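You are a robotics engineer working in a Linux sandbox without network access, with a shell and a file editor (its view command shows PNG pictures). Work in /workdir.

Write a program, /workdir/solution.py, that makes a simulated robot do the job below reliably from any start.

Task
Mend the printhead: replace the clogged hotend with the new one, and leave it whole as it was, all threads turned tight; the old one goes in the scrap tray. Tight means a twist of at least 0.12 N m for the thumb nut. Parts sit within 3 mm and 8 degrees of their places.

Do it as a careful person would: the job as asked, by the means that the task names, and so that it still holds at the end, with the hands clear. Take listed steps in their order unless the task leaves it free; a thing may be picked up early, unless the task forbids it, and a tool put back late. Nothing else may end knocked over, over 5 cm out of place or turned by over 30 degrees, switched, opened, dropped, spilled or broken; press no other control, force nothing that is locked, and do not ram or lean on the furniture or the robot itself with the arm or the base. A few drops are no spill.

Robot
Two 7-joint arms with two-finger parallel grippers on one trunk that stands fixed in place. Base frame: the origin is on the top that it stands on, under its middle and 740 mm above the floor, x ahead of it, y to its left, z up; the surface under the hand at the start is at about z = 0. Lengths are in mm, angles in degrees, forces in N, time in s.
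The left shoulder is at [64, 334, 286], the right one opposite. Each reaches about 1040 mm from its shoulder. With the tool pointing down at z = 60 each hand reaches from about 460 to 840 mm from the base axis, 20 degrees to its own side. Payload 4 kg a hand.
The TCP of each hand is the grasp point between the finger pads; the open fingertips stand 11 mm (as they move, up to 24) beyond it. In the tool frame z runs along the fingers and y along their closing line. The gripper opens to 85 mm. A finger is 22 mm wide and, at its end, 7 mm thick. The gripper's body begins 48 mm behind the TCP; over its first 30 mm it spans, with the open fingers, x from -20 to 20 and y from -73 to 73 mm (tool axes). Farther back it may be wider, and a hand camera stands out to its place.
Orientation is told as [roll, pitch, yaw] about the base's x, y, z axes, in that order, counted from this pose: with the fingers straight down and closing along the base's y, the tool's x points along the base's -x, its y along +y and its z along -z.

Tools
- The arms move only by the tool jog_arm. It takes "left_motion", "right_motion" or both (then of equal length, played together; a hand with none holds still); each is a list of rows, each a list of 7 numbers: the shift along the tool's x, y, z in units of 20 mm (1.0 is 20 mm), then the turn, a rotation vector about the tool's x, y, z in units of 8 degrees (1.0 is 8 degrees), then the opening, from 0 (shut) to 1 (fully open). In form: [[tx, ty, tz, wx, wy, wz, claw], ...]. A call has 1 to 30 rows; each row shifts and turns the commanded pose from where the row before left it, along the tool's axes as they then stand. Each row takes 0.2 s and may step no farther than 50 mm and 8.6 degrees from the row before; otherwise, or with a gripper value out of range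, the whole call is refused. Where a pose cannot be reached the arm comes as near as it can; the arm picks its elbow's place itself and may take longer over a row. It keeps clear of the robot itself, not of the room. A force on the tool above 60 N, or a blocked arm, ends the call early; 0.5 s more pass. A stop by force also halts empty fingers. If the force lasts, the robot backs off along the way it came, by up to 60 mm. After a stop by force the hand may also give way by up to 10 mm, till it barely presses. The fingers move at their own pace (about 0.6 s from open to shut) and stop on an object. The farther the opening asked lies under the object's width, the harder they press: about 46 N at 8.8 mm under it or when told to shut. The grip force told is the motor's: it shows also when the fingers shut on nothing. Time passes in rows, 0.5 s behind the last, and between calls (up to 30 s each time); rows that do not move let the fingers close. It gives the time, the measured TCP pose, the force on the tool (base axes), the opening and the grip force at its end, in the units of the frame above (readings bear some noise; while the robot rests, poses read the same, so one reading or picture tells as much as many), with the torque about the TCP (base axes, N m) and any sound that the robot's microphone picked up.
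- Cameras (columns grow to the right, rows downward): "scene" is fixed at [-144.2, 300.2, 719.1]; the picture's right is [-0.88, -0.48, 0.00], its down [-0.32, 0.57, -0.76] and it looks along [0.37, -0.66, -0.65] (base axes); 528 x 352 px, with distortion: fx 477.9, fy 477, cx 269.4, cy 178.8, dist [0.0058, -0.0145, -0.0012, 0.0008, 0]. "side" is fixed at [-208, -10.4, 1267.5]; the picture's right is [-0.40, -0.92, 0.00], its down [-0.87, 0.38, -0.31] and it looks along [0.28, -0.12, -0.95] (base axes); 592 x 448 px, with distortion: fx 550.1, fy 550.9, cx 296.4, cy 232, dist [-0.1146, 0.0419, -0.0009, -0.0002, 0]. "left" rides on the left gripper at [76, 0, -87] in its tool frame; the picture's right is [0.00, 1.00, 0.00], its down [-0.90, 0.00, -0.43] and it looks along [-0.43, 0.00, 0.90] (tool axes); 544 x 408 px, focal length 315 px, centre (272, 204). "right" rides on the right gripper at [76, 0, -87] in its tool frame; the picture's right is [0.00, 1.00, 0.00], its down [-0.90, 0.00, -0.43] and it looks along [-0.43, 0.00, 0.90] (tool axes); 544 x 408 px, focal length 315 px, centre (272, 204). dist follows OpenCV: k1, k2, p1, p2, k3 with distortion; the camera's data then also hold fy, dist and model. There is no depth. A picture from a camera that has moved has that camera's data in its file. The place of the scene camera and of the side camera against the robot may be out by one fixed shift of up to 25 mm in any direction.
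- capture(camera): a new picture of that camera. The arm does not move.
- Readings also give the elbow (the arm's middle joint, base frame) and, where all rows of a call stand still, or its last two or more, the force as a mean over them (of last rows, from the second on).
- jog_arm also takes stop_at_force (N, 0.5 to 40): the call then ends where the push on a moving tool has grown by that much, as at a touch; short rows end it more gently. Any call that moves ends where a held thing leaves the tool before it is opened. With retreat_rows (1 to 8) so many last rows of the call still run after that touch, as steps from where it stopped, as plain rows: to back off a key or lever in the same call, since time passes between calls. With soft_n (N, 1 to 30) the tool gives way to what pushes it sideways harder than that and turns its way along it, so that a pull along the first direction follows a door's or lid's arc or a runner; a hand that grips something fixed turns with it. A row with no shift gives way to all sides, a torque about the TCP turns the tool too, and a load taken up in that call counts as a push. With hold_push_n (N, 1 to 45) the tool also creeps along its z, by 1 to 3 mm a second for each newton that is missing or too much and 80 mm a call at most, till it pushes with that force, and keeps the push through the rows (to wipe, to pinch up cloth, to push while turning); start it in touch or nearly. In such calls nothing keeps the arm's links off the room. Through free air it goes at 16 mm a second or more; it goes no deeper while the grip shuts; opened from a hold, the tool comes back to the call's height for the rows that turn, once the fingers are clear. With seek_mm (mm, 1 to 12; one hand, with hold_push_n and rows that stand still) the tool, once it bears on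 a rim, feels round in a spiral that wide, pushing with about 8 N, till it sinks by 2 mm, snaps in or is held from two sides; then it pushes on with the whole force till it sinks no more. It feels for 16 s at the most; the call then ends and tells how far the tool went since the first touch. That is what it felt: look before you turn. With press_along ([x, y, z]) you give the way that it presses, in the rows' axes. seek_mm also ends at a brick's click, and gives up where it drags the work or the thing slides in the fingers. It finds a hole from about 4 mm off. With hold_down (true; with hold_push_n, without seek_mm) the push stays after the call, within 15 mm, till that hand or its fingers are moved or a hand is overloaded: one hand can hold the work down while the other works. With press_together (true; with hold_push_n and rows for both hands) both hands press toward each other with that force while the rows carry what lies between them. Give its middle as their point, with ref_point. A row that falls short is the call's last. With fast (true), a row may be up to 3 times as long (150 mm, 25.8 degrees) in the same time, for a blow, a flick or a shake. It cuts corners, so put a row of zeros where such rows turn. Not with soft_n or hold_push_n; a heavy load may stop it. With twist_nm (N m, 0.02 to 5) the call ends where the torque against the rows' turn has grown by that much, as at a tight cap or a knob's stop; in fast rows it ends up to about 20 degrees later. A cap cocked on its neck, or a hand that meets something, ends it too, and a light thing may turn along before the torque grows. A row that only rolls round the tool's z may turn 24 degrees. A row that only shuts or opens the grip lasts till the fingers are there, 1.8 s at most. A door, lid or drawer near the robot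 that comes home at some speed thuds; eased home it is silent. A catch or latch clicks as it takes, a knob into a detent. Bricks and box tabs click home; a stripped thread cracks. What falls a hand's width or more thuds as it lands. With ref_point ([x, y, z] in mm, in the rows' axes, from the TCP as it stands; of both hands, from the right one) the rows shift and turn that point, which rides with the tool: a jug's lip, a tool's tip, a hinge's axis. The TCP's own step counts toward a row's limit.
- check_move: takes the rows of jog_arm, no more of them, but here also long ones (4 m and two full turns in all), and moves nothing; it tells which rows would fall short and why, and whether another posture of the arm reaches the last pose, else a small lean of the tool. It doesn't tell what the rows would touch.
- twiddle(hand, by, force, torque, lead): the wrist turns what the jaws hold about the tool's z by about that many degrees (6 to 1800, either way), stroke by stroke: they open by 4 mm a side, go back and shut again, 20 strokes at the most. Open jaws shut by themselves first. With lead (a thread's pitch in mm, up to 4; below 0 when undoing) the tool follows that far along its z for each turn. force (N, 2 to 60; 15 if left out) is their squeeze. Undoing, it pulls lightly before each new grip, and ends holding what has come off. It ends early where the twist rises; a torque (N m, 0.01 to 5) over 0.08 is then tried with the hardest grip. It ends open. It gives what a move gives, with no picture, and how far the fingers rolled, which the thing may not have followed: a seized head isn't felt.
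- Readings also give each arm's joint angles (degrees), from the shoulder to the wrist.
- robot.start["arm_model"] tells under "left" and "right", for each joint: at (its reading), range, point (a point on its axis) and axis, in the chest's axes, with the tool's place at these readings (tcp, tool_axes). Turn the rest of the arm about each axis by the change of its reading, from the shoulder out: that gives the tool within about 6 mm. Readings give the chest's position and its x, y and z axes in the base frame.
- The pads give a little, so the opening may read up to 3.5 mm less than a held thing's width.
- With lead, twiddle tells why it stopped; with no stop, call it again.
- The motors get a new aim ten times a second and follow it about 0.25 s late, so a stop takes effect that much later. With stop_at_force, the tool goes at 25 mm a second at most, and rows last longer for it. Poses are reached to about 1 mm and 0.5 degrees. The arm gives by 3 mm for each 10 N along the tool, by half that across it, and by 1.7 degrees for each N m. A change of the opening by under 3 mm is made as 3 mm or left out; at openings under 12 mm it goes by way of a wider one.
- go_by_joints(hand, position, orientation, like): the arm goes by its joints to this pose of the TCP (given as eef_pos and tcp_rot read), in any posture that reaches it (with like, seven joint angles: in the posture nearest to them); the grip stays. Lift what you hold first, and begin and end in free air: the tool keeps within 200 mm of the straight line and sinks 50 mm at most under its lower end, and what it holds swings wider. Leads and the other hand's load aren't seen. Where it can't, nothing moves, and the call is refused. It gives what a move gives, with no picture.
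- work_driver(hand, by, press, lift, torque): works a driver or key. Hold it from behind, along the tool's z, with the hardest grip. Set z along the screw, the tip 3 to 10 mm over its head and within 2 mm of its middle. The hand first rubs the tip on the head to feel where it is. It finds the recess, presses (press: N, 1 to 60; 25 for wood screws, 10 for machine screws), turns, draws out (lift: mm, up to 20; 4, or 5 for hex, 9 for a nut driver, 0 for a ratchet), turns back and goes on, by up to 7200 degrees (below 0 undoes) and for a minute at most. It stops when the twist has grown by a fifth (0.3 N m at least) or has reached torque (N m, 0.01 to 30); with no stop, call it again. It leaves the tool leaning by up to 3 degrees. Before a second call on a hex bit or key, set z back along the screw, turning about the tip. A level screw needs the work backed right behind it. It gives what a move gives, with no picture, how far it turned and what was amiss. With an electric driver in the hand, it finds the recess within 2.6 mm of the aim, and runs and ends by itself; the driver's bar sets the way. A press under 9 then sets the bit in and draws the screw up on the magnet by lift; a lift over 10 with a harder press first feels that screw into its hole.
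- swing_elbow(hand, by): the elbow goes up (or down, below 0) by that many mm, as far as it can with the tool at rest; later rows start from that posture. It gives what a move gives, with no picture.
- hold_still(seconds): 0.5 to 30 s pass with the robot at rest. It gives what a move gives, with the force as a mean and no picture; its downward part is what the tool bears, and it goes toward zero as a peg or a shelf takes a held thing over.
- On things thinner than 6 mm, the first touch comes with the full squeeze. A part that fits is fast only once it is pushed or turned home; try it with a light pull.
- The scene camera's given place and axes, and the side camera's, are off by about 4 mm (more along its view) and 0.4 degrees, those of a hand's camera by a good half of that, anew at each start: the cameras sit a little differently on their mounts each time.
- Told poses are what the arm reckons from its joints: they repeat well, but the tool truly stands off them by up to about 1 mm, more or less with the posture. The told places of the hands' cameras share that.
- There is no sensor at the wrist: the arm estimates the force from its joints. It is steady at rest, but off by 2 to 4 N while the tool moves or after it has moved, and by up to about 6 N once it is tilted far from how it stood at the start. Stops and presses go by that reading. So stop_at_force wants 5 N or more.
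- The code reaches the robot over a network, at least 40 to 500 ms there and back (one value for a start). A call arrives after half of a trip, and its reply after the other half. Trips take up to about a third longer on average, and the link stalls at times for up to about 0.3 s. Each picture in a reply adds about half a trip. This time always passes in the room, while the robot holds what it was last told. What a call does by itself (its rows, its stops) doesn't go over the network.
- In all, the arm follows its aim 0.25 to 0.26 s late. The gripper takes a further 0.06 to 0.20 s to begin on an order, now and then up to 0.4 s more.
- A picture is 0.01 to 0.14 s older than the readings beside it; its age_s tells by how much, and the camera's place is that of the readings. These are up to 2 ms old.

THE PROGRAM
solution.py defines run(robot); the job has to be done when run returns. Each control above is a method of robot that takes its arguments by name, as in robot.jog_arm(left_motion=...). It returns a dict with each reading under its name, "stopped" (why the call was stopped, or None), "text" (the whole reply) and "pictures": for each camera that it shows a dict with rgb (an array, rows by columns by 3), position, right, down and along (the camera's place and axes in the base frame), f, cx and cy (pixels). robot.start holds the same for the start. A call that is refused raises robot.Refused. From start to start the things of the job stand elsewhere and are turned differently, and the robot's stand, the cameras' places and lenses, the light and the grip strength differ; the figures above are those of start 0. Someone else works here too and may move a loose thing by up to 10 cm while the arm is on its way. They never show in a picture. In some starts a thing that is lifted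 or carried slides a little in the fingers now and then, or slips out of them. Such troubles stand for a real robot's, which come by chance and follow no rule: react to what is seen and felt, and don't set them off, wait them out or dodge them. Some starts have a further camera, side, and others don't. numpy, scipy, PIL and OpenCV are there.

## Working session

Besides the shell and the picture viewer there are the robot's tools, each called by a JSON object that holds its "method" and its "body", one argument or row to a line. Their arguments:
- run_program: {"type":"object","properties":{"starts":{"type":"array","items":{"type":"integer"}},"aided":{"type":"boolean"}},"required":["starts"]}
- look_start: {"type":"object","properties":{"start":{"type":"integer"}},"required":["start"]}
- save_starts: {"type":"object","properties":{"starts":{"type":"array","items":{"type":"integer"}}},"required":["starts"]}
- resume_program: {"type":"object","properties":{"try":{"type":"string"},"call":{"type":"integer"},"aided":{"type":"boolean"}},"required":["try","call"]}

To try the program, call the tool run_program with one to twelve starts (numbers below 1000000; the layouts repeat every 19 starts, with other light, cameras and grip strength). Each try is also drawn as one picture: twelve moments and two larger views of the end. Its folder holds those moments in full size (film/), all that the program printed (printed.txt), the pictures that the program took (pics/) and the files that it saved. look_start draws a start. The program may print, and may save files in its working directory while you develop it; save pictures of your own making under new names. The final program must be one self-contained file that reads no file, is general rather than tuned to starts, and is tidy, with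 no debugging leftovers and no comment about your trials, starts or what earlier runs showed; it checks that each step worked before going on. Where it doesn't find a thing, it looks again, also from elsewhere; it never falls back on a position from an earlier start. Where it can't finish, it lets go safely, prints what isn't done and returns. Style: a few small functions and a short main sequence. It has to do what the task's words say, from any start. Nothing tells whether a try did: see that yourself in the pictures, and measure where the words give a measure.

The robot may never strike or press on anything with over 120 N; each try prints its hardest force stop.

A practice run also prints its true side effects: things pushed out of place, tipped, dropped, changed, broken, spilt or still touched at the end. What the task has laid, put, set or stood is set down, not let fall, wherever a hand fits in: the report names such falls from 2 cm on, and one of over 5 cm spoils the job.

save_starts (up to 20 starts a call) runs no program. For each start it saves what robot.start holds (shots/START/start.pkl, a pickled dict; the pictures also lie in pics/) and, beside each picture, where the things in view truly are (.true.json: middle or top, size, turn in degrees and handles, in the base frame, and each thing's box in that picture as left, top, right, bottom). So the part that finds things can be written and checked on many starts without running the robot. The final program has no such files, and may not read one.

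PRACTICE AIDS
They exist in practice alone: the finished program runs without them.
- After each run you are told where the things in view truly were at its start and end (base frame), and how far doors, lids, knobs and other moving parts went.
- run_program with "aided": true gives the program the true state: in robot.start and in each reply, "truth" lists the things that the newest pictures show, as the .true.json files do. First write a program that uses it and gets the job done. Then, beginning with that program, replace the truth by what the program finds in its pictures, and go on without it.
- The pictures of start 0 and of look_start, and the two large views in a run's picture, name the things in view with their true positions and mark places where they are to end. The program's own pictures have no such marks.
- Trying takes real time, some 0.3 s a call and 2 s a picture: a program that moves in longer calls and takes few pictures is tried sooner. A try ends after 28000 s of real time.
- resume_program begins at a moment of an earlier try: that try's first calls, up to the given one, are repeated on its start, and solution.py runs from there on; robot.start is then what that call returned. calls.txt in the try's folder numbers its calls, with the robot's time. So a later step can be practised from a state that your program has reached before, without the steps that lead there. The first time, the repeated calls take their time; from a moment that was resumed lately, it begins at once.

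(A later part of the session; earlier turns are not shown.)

View /workdir/v/scene0.png

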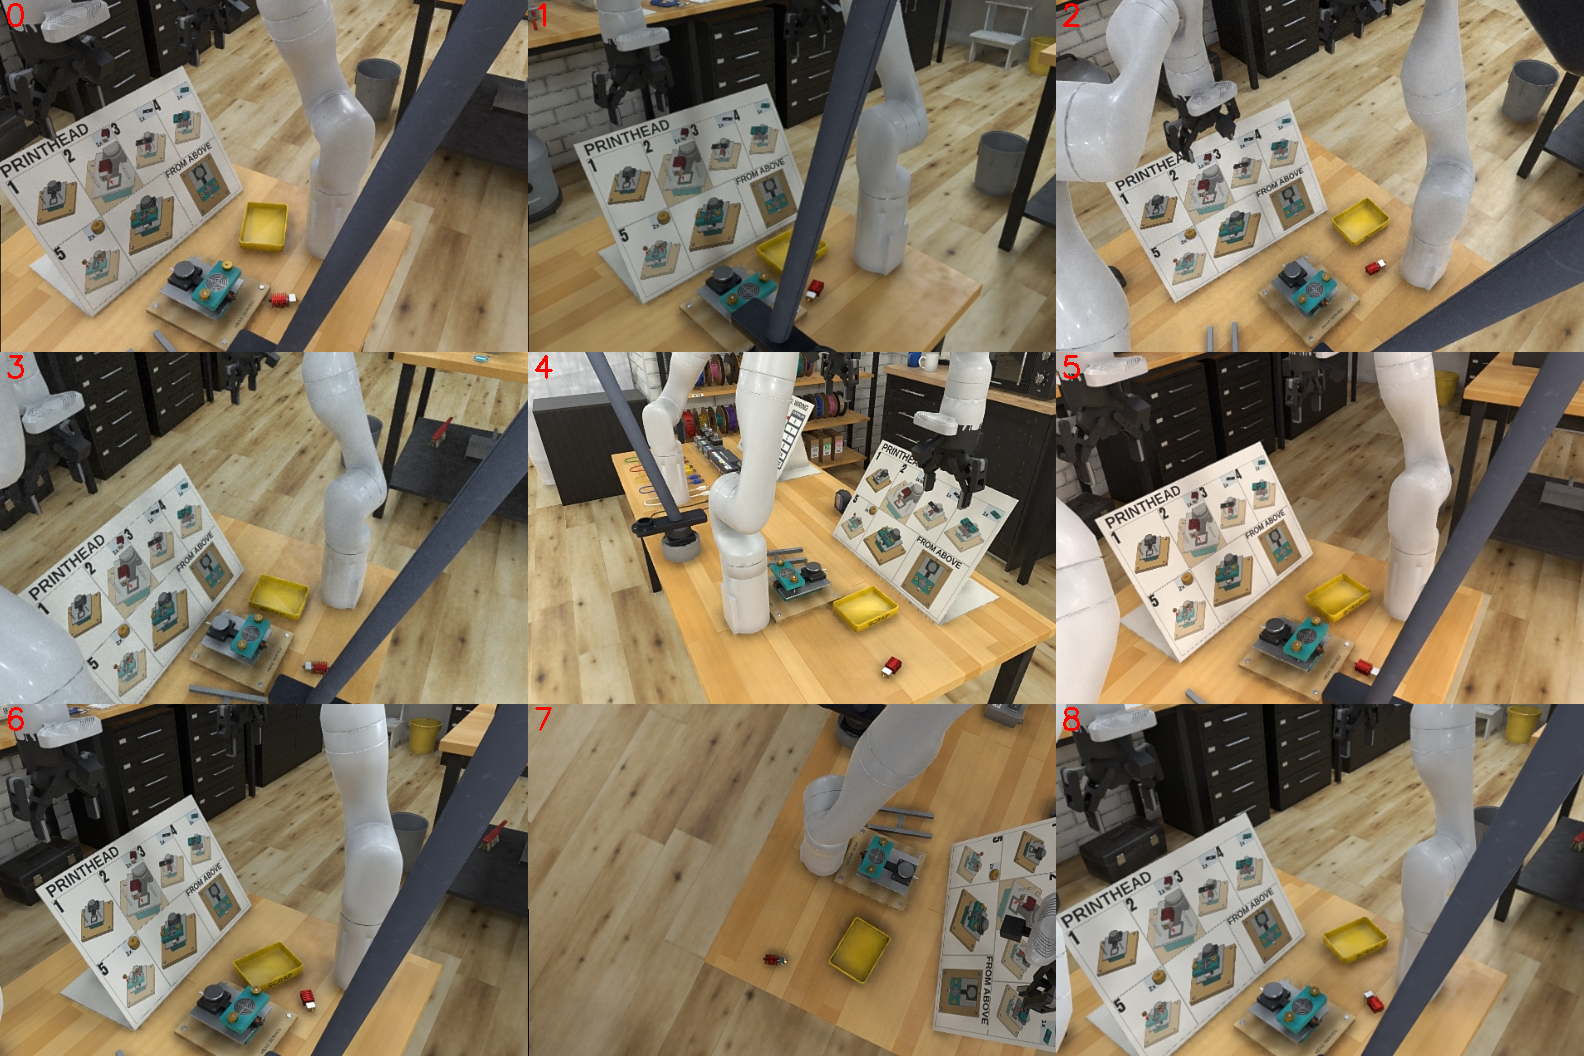

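View /workdir/v/side0.png

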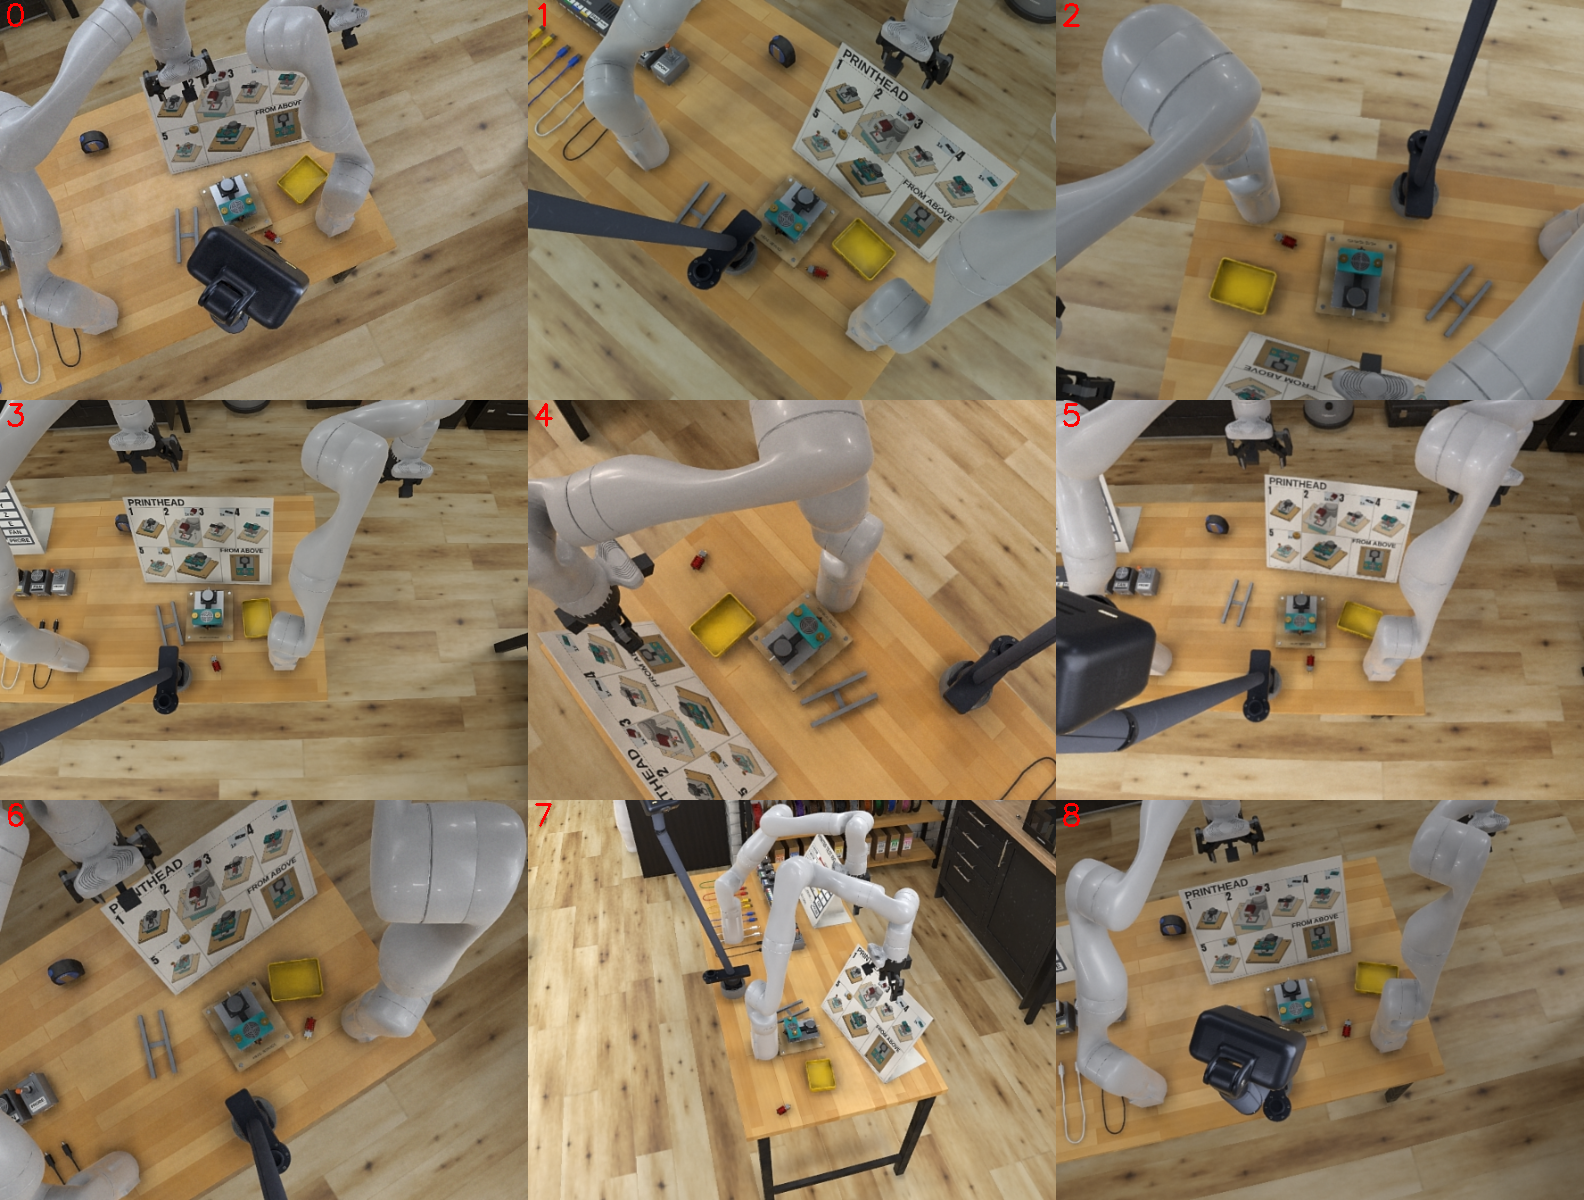

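View /workdir/v/scene1.png

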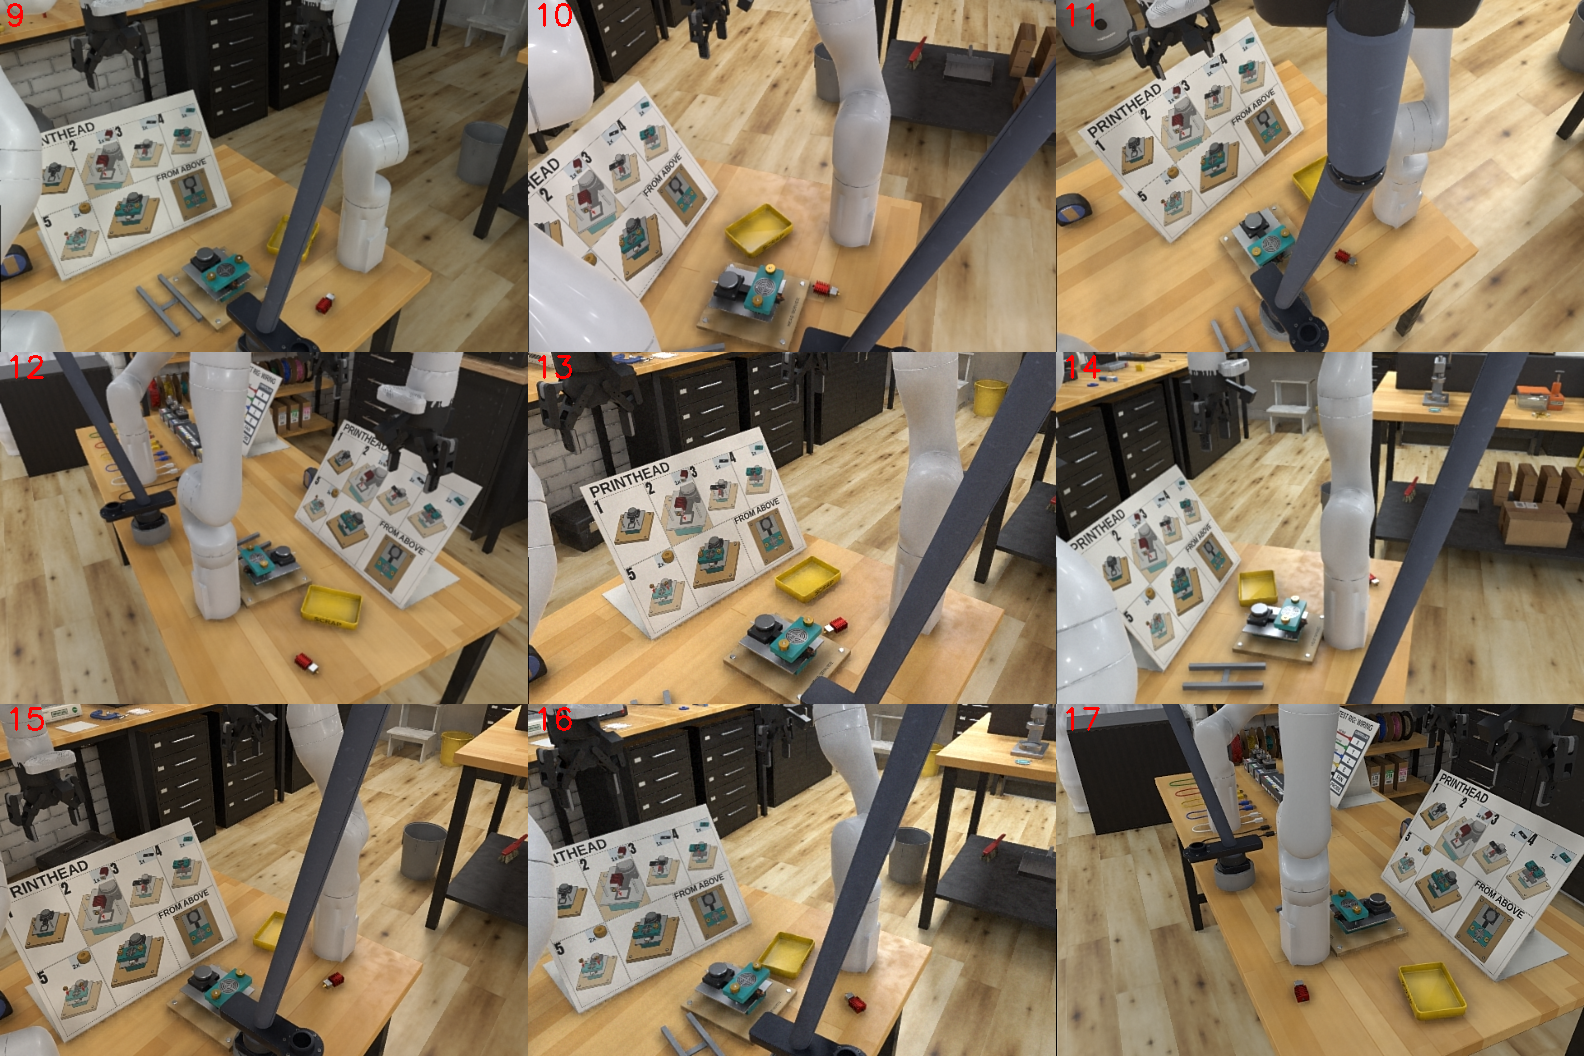

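View /workdir/v/side1.png

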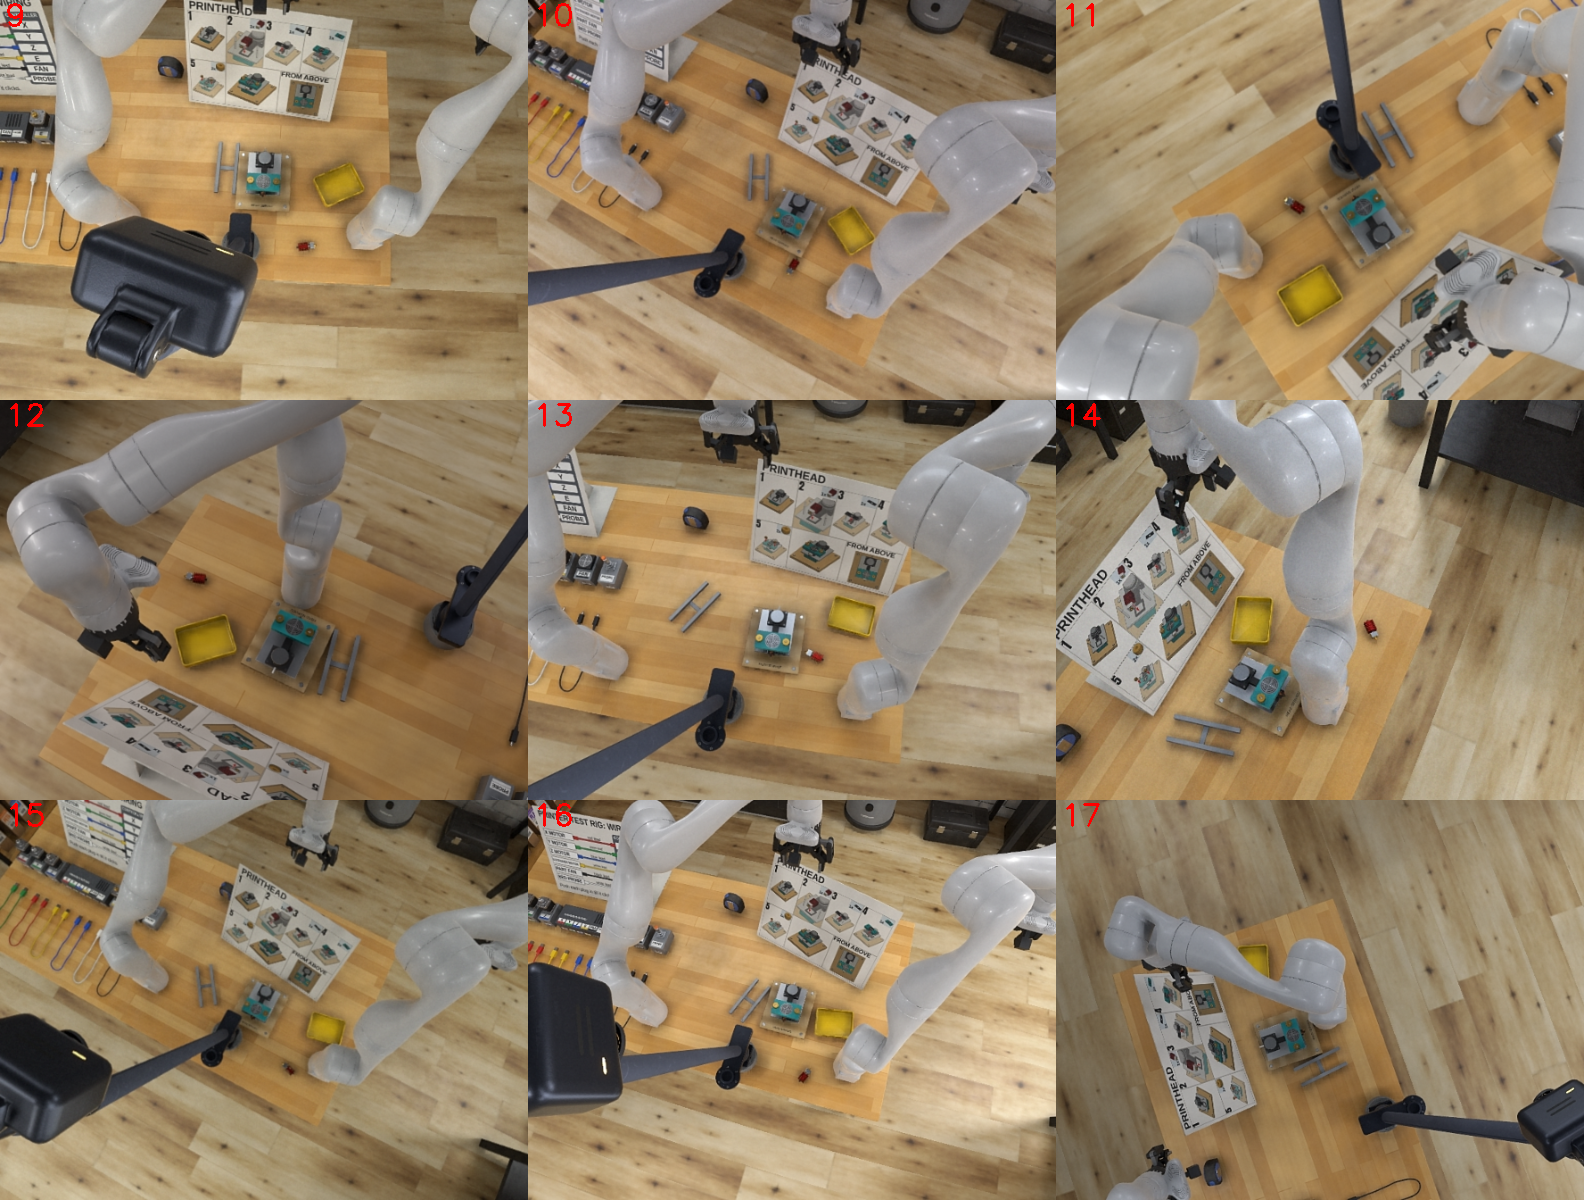

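```bash
mkdir -p /workdir/dev; cd /workdir; cat > dev/base.py <<'EOF'
import numpy as np, cv2, pickle
from scipy.spatial.transform import Rotation as Rot
np.set_printoptions(precision=2, suppress=True, linewidth=200)
R0 = np.diag([-1., 1., -1.])
def rot(roll=0, pitch=0, yaw=0):
    return Rot.from_euler('xyz', [roll, pitch, yaw], degrees=True).as_matrix() @ R0
def rpy(R):
    return Rot.from_matrix(R @ R0).as_euler('xyz', degrees=True)
class Hand:
    def __init__(s, robot, name):
        s.r, s.n = robot, name
        s.take(robot.start); s.claw = min(1., s.gap / 85)
    def take(s, o):
        s.o = o; s.p = np.array(o[s.n + '_eef_pos']); s.R = rot(*o[s.n + '_tcp_rot'])
        s.gap = o[s.n + '_finger_gap']; s.F = np.array(o[s.n + '_force']); s.q = np.array(o[s.n + '_joint angles'])
        return o
    def rows(s, p, R, step=40, turn=8, n=None):
        rv = Rot.from_matrix(s.R.T @ R).as_rotvec(degrees=True)
        d = np.array(p, float) - s.p
        n = n or int(max(1, np.ceil(np.linalg.norm(d) / step), np.ceil(np.linalg.norm(rv) / turn)))
        out = []; Rc = s.R
        for i in range(n):
            out.append([*(Rc.T @ d / n / 20), *(rv / n / 8), s.claw])
            Rc = Rc @ Rot.from_rotvec(rv / n, degrees=True).as_matrix()
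        return [[float(x) for x in r] for r in out]
    def jog(s, rows, **k):
        return s.take(s.r.jog_arm(**{s.n + '_motion': rows}, **k))
    def go(s, p, R=None, step=40, gap=None, **k):
        if gap is not None: s.claw = gap / 85
        rows = s.rows(p, s.R if R is None else R, step)
        for i in range(0, len(rows), 30):
            o = s.jog(rows[i:i + 30], **k)
            if o['stopped']: break
        s.say('go %s' % np.array(p, float)); return o
    def grip(s, gap):
        s.claw = gap / 85
        o = s.jog([[0, 0, 0, 0, 0, 0, s.claw]]); s.say('grip %s' % gap); return o
    def say(s, t):
        print(s.n, t, '->', s.p, rpy(s.R), 'gap', s.gap, 'gf', s.o[s.n + '_grip_force'], 'F', s.F, 'T', s.o[s.n + '_ft_torque'], 'q', s.q, 'stop', s.o['stopped'], 't', s.o['time_s'])
    def look(s, name, cam=None):
        o = s.r.capture(camera=cam or s.n); pic = o['pictures'][cam or s.n]
        pickle.dump(dict(pic, tcp=s.p, R=s.R, gap=s.gap), open(name + '.pkl', 'wb'))
        cv2.imwrite(name + '.png', pic['rgb'][..., ::-1]); return pic
EOF
cat > dev/e1.py <<'EOF'
def run(robot):
    L = Hand(robot, 'left')
    o = L.go([280, -90, 350]); print(o['text']); print(list(o), list(o['pictures']))
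    L.go([310, -90, 200], rot(0, -25, 0)); L.look('leaf1')
    L.go([300, -200, 200]); L.look('leaf2')
    L.go([300, -200, 120]); L.look('leaf3')
    L.go([305, -90, 120]); L.look('leaf4')
    L.go([210, -100, 200], rot(0, 0, 0)); L.look('ph1')
    L.go([180, -100, 110], rot(0, 0, 0)); L.look('ph2')
    L.go([180, -100, 130], rot(0, 0, -90)); L.look('ph3')
    L.go([180, -100, 130], rot(0, 0, -180)); L.look('ph4')
    print(robot.check_move(left_motion=L.rows([180,-900,130], L.R, n=5)))
EOF
cat dev/base.py dev/e1.py > solution.py
```

```text
(no output)
```

{"method": "run_program", "body": {
  "starts": [0],
  "aided": true
}}

```text
start 0: the program ran to its end; ended at 23 s after 18 calls; force stops 0; side effects: none; picture: runs/002_start0/film.png
truly, at the start (base frame, mm): new hotend middle [70.0, -163.0, 7.0], turned -57.0 degrees; fan cover middle [170.0, -100.0, 61.0], turned -90.0 degrees; thumb nut middle [170.0, -66.0, 72.0], turned -90.0 degrees; thumb nut middle [170.0, -134.0, 72.0], turned -90.0 degrees; clogged hotend middle [158.0, -100.0, 43.0], turned -90.0 degrees; scrap top [190.0, -301.0, 4.0], turned -68.0 degrees; leaflet middle [416.0, -192.0, 133.0], turned -98.0 degrees; scrap tray middle [190.0, -301.0, 11.0], turned -68.0 degrees; parts rest middle [169.0, 47.0, 6.0], turned -108.0 degrees
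truly, at the end (base frame, mm): new hotend middle [70.0, -163.0, 7.0], turned -57.0 degrees; hotend clamp middle [170.0, -100.0, 52.0], turned -90.0 degrees; fan cover middle [170.0, -100.0, 61.0], turned -90.0 degrees; thumb nut middle [170.0, -66.0, 72.0], turned -90.0 degrees; thumb nut middle [170.0, -134.0, 72.0], turned -90.0 degrees; clogged hotend middle [158.0, -100.0, 43.0], turned -90.0 degrees; scrap top [190.0, -301.0, 4.0], turned -68.0 degrees; parts rest middle [169.0, 47.0, 6.0], turned -108.0 degrees; scrap tray middle [190.0, -301.0, 11.0], turned -68.0 degrees; leaflet middle [416.0, -192.0, 133.0], turned -98.0 degrees
[ 210.8 -100.2  200.2] [ 0.1 -0.2 -0.2] gap 85.3 gf 0.0 F [-0.9  0.8 -1.8] T [-0.05, -0.3, 0.01] q [ 52.8  28.4 -26.7  93.2  14.3  61.8  96.6] stop None t 12.0
left go [ 180. -100.  110.] -> [ 179.8 -100.   108.7] [0.4 0.1 0.3] gap 85.3 gf 0.1 F [-0.3  0.4 -0.6] T [0.02, -0.17, 0.12] q [ 59.   34.9 -22.9 101.9  17.7  47.1  89.3] stop None t 14.1
left go [ 180. -100.  130.] -> [ 179.9 -100.3  130.7] [ -0.1  -0.2 -89.9] gap 85.3 gf 0.1 F [-0.3  3.5 -0.3] T [-0.58, -0.28, 0.16] q [ 43.4  39.9 -48.7 100.4  35.3  56.  163.9] stop None t 18.1
left go [ 180. -100.  130.] -> [179.7 -99.4 130. ] [   0.1   -0.3 -136.1] gap 85.3 gf 0.0 F [-1.1  2.4 -2.1] T [-0.41, -0.33, 0.09] q [  39.3   90.4 -118.   100.5   85.1  117.3  175.2] stop None t 21.3
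{'stopped': None, 'text': 'left hand would fall short: row 1, 2, 3, 4, 5 (row 1: joint 6, 7 at its end (1 is at the shoulder); short by 156.0 mm and 0.0 degrees; no clear posture reaches the last pose from here)', 'left hand would fall short': 'row 1, 2, 3, 4, 5 (row 1: joint 6, 7 at its end (1 is at the shoulder); short by 156.0 mm and 0.0 degrees; no clear posture reaches the last pose from here)', 'truth': [{'name': 'new hotend', 'centre': [70.0, -163.0, 7.0], 'size': [22.0, 50.0, 14.0], 'yaw': -57.0, 'tilt': 0, 'foot_top_z': [0.0, 14.0]}, {'name': 'hotend clamp', 'centre': [170.0, -100.0, 52.0], 'size': [84.0, 30.0, 5.0], 'yaw': -90.0, 'tilt': 0, 'foot_top_z': [50.0, 55.0]}, {'name': 'fan cover', 'centre': [170.0, -100.0, 61.0], 'size': [88.0, 46.0, 12.0], 'yaw': -90.0, 'tilt': 0, 'foot_top_z': [55.0, 67.0]}, {'name': 'thumb nut', 'centre': [170.0, -66.0, 72.0], 'size': [18.0, 18.0, 11.0], 'yaw': -90.0, 'tilt': 0, 'foot_top_z': [67.0, 78.0]}, {'name': 'thumb nut', 'centre': [170.0, -134.0, 72.0], 'size': [18.0, 18.0, 11.0], 'yaw': -90.0, 'tilt': 0, 'foot_top_z': [67.0, 78.0]}, {'name': 'clogged hotend', 'centre': [158.0, -100.0, 43.0], 'size': [22.0, 50.0, 14.0], 'yaw': -90.0, 'tilt': 0, 'foot_top_z': [36.0, 50.0]}, {'name': 'scrap', 'top': [190.0, -301.0, 4.0], 'size': [114.0, 84.0], 'yaw': -68.0}, {'name': 'parts rest', 'centre': [169.0, 47.0, 6.0], 'size': [60.0, 150.0, 12.0], 'yaw': -108.0, 'tilt': 0, 'foot_top_z': [0.0, 12.0]}, {'name': 'scrap tray', 'centre': [190.0, -301.0, 11.0], 'size': [120.0, 90.0, 22.0], 'yaw': -68.0, 'tilt': 0, 'foot_top_z': [0.0, 22.0]}, {'name': 'leaflet', 'centre': [416.0, -192.0, 133.0], 'size': [420.0, 193.0, 265.0], 'yaw': -98.0, 'tilt': 0, 'foot_top_z': [0.0, 265.0]}], 'pictures': {}}
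```

```bash
cd /workdir/runs/002_start0; ls . pics film; cat printed.txt | cut -c1-400; cat calls.txt | cut -c1-200; python3 -c "
import cv2,numpy as np
for n,l in (('a',['leaf1','leaf2','leaf3','leaf4']),('b',['ph1','ph2','ph3','ph4'])):
    im=[cv2.resize(cv2.imread(x+'.png'),None,fx=1.5,fy=1.5,interpolation=cv2.INTER_CUBIC) for x in l]
    if n=='a': im=[i[::-1,::-1] for i in im]
    cv2.imwrite('/workdir/v/%s.png'%n,np.vstack([np.hstack(im[:2]),np.hstack(im[2:])]))
"
```

```text
.:
calls.txt
film
film.png
leaf1.pkl
leaf1.png
leaf2.pkl
leaf2.png
leaf3.pkl
leaf3.png
leaf4.pkl
leaf4.png
ph1.pkl
ph1.png
ph2.pkl
ph2.png
ph3.pkl
ph3.png
ph4.pkl
ph4.png
pics
printed.txt
solution.py

film:
00_0s.png
01_0s.png
02_6s.png
03_6s.png
04_6s.png
05_12s.png
06_12s.png
07_18s.png
08_18s.png
09_18s.png
10_23s.png
11_23s.png

pics:
000_left.json
000_left.png
000_right.json
000_right.png
000_scene.json
000_scene.png
000_side.json
000_side.png
003_left.json
003_left.png
006_left.json
006_left.png
008_left.json
008_left.png
010_left.json
010_left.png
013_left.json
013_left.png
015_left.json
015_left.png
018_left.json
018_left.png
020_left.json
020_left.png
left go [280. -90. 350.] -> [279.8 -89.5 350.4] [-0.  -0.2  0.1] gap 85.3 gf 0.1 F [0.3 0.  1. ] T [-0.14, -0.07, 0.06] q [ 48.1  24.1 -23.3  69.9   9.5  87.8 109.9] stop None t 1.3
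time_s: 1.3
left_eef_pos: [279.8, -89.5, 350.4]
left_tcp_rot: [0.0, -0.2, 0.1]
left_force: [0.3, 0.0, 1.0]
left_ft_torque: [-0.14, -0.07, 0.06]
left_finger_gap: 85.3
left_grip_force: 0.1
left_joint angles: [48.1, 24.1, -23.3, 69.9, 9.5, 87.8, 109.9]
left_elbow: [177.9, 208.2, 670.9]
right_eef_pos: [399.4, -441.5, 290.4]
right_tcp_rot: [0.0, 0.0, 0.0]
right_force: [0.0, 0.1, 0.0]
right_ft_torque: [0.0, 0.0, 0.01]
right_finger_gap: 85.3
right_grip_force: 0.1
right_joint angles: [44.6, 22.5, 86.6, 102.5, -23.1, 77.1, -132.8]
right_elbow: [186.9, -221.0, 671.9]
left joints allow a turn about the tool's z of: [100.0, -340.0]
chest position: [0.0, 0.1, 286.0]
chest axes: [[1.0, 0.0, 0.0], [0.0, 1.0, 0.0], [0.0, 0.0, 1.0]]
['stopped', 'text', 'time_s', 'left_eef_pos', 'left_tcp_rot', 'left_force', 'left_ft_torque', 'left_finger_gap', 'left_grip_force', 'left_joint angles', 'left_elbow', 'right_eef_pos', 'right_tcp_rot', 'right_force', 'right_ft_torque', 'right_finger_gap', 'right_grip_force', 'right_joint angles', 'right_elbow', "left joints allow a turn about the tool's z of", 'chest position', 'chest axes', 'truth
left go [310. -90. 200.] -> [309.1 -90.9 200.1] [ -0.3 -24.8   0. ] gap 85.3 gf 0.0 F [-1.2  2.8  0.5] T [-0.43, -0.42, -0.13] q [ 65.4  26.3 -12.1 100.   37.3  53.8  81.6] stop None t 3.2
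left go [ 300. -200.  200.] -> [ 300.3 -199.4  198.6] [  0.  -24.7   0. ] gap 85.3 gf 0.0 F [ 1.   2.4 -0.4] T [-0.5, -0.16, -0.06] q [ 70.6  38.8 -13.2  77.7  36.4  64.8  83.3] stop None t 5.7
left go [ 300. -200.  120.] -> [ 299.9 -200.8  121.3] [  0.  -24.8   0. ] gap 85.3 gf 0.1 F [-0.2  2.8  1.2] T [-0.41, -0.19, -0.14] q [72.7 44.2 -9.7 82.9 39.  55.2 77.3] stop None t 7.5
left go [305. -90. 120.] -> [304.4 -89.3 119.5] [ -0.2 -24.7   0. ] gap 85.3 gf 0.1 F [0.5 2.  0.5] T [-0.37, -0.1, -0.08] q [ 68.9  33.4  -8.  106.1  44.   43.   71.2] stop None t 9.8
left go [ 210. -100.  200.] -> [ 210.8 -100.2  200.2] [ 0.1 -0.2 -0.2] gap 85.3 gf 0.0 F [-0.9  0.8 -1.8] T [-0.05, -0.3, 0.01] q [ 52.8  28.4 -26.7  93.2  14.3  61.8  96.6] stop None t 12.0
left go [ 180. -100.  110.] -> [ 179.8 -100.   108.7] [0.4 0.1 0.3] gap 85.3 gf 0.1 F [-0.3  0.4 -0.6] T [0.02, -0.17, 0.12] q [ 59.   34.9 -22.9 101.9  17.7  47.1  89.3] stop None t 14.1
left go [ 180. -100.  130.] -> [ 179.9 -100.3  130.7] [ -0.1  -0.2 -89.9] gap 85.3 gf 0.1 F [-0.3  3.5 -0.3] T [-0.58, -0.28, 0.16] q [ 43.4  39.9 -48.7 100.4  35.3  56.  163.9] stop None t 18.1
left go [ 180. -100.  130.] -> [179.7 -99.4 130. ] [   0.1   -0.3 -136.1] gap 85.3 gf 0.0 F [-1.1  2.4 -2.1] T [-0.41, -0.33, 0.09] q [  39.3   90.4 -118.   100.5   85.1  117.3  175.2] stop None t 21.3
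{'stopped': None, 'text': 'left hand would fall short: row 1, 2, 3, 4, 5 (row 1: joint 6, 7 at its end (1 is at the shoulder); short by 156.0 mm and 0.0 degrees; no clear posture reaches the last pose from here)', 'left hand would fall short': 'row 1, 2, 3, 4, 5 (row 1: joint 6, 7 at its end (1 is at the shoulder); short by 156.0 mm and 0.0 degrees; no clear posture reaches the last pose from here
1 1.3 s jog_arm
2 3.2 s jog_arm
3 3.6 s capture
4 5.7 s jog_arm
5 6.1 s capture
6 7.5 s jog_arm
7 7.9 s capture
8 9.8 s jog_arm
9 10.2 s capture
10 12.0 s jog_arm
11 12.5 s capture
12 14.1 s jog_arm
13 14.5 s capture
14 18.1 s jog_arm
15 18.5 s capture
16 21.3 s jog_arm
17 21.8 s capture
18 22.3 s check_move
```

View /workdir/v/a.png

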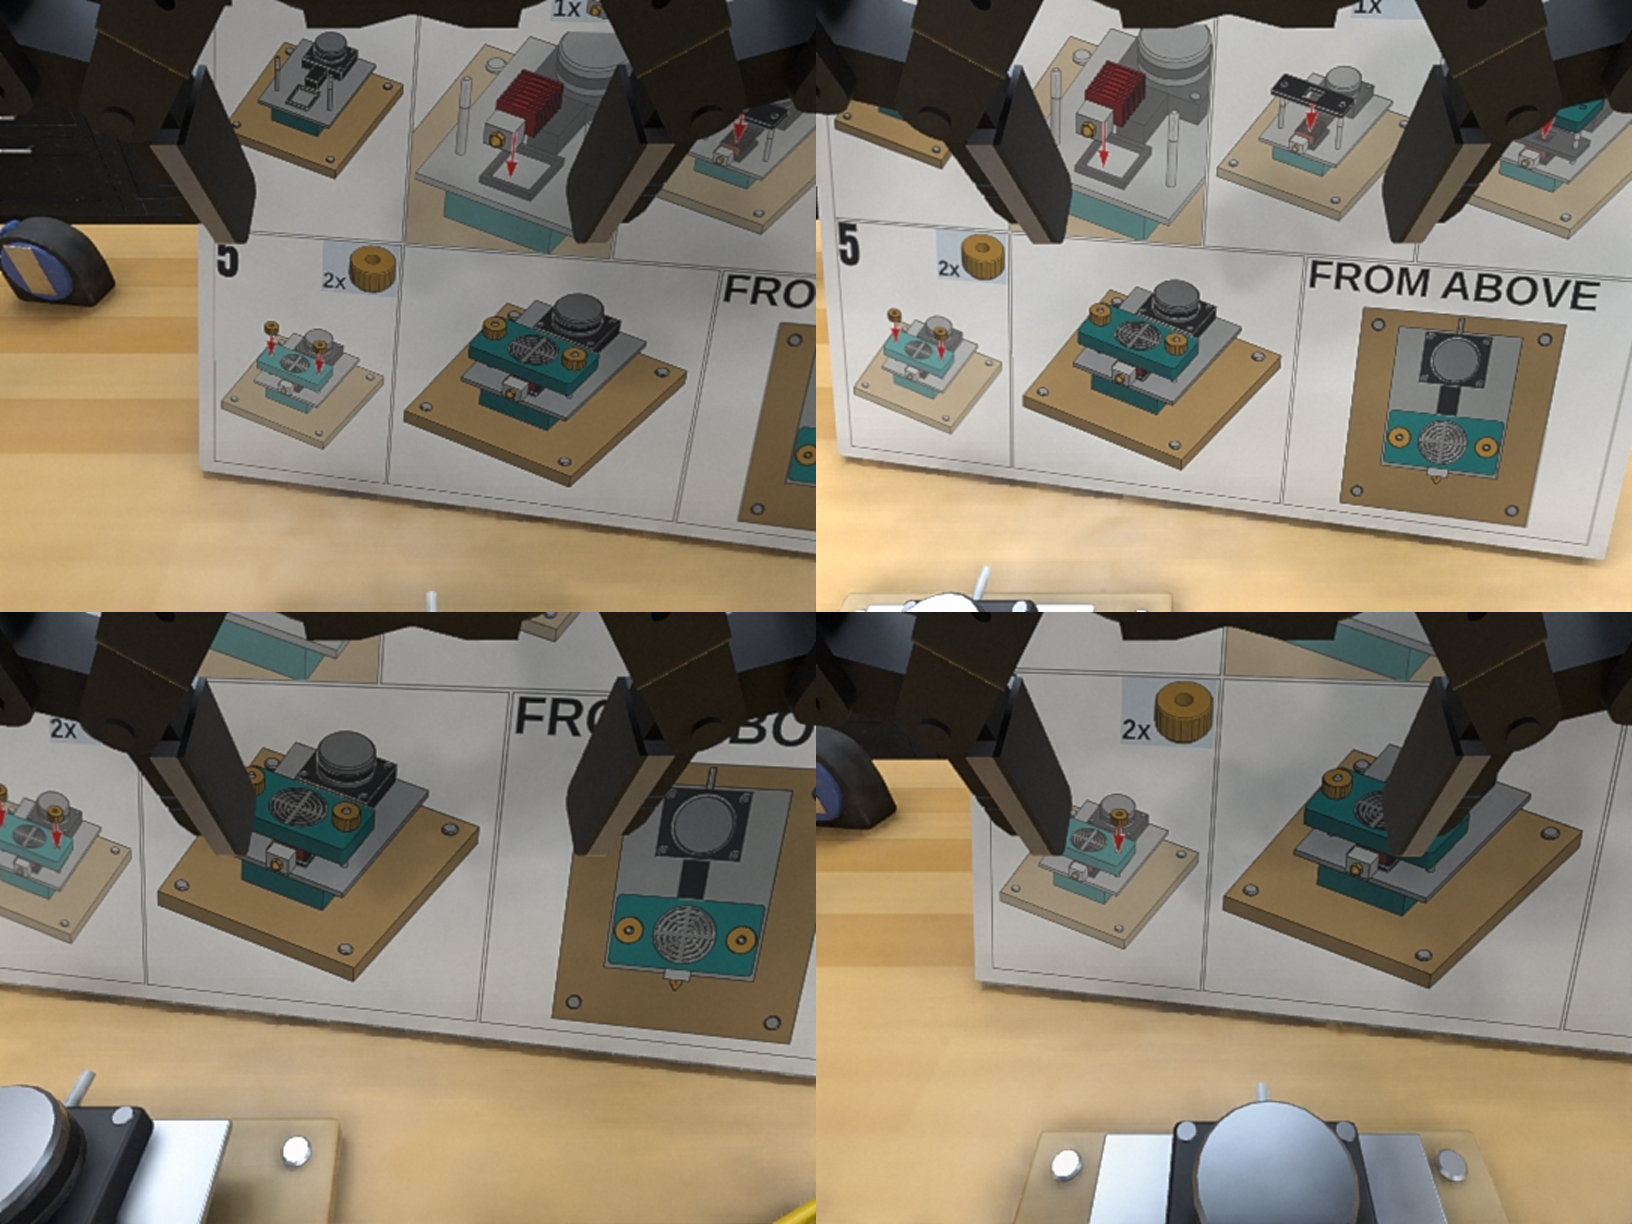

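View /workdir/v/b.png

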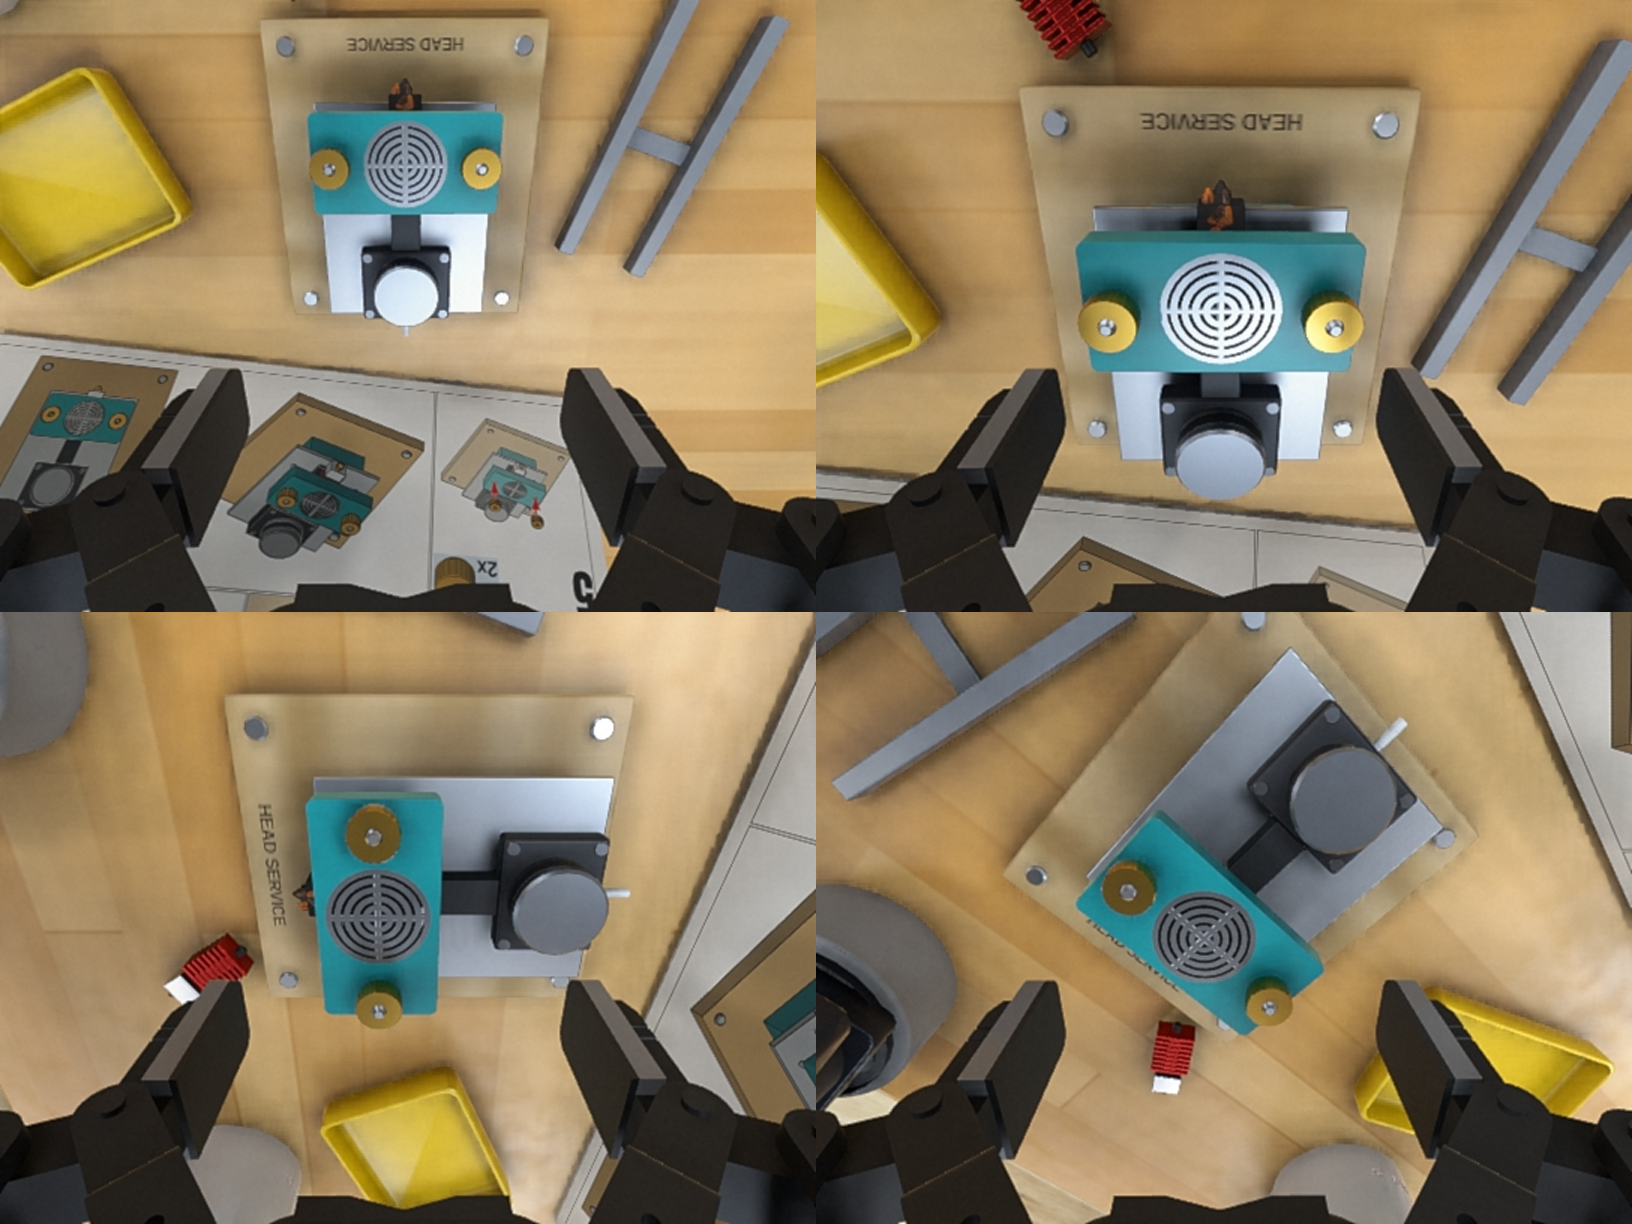

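```bash
cd /workdir; cat > dev/e2.py <<'EOF'
def run(robot):
    L = Hand(robot, 'left')
    L.go([250, 150, 330], rot(0,0,135))
    L.go([270, 170, 50])
    for i in range(2):
        L.jog([[0,0,0,0,0,0,1]]); L.say('zero')
    for d in (0.3,0.3,0.3,0.3,-0.3,-0.3,-0.3,-0.3):
        L.jog([[d/20,0,0,0,0,0,1]]); L.say('step')
    for g in (85, 60, 46, 30, 18, 0):
        L.grip(g); L.look('gap%d'%g)
        L.go([270,170,32])
        L.go([270,170,5], step=1.5, stop_at_force=6)
        print(L.o['text'].split('\n')[0:2])
        L.take(robot.hold_still(seconds=0.5)); L.say('still')
        L.go([270, 170, 50])
    L.grip(40)
    L.go([170,-66,150], rot(0,0,180)); L.look('n1')
    L.go([170,-66,93]); L.go([170,-66,93]); L.look('n2')
    o = L.take(robot.twiddle(hand='left', by=-720, lead=-1.0)); print(o['text']); print([t for t in o['truth'] if 'nut' in t['name']])
    L.look('n3')
EOF
cat dev/base.py dev/e2.py > solution.py
```

```text
(no output)
```

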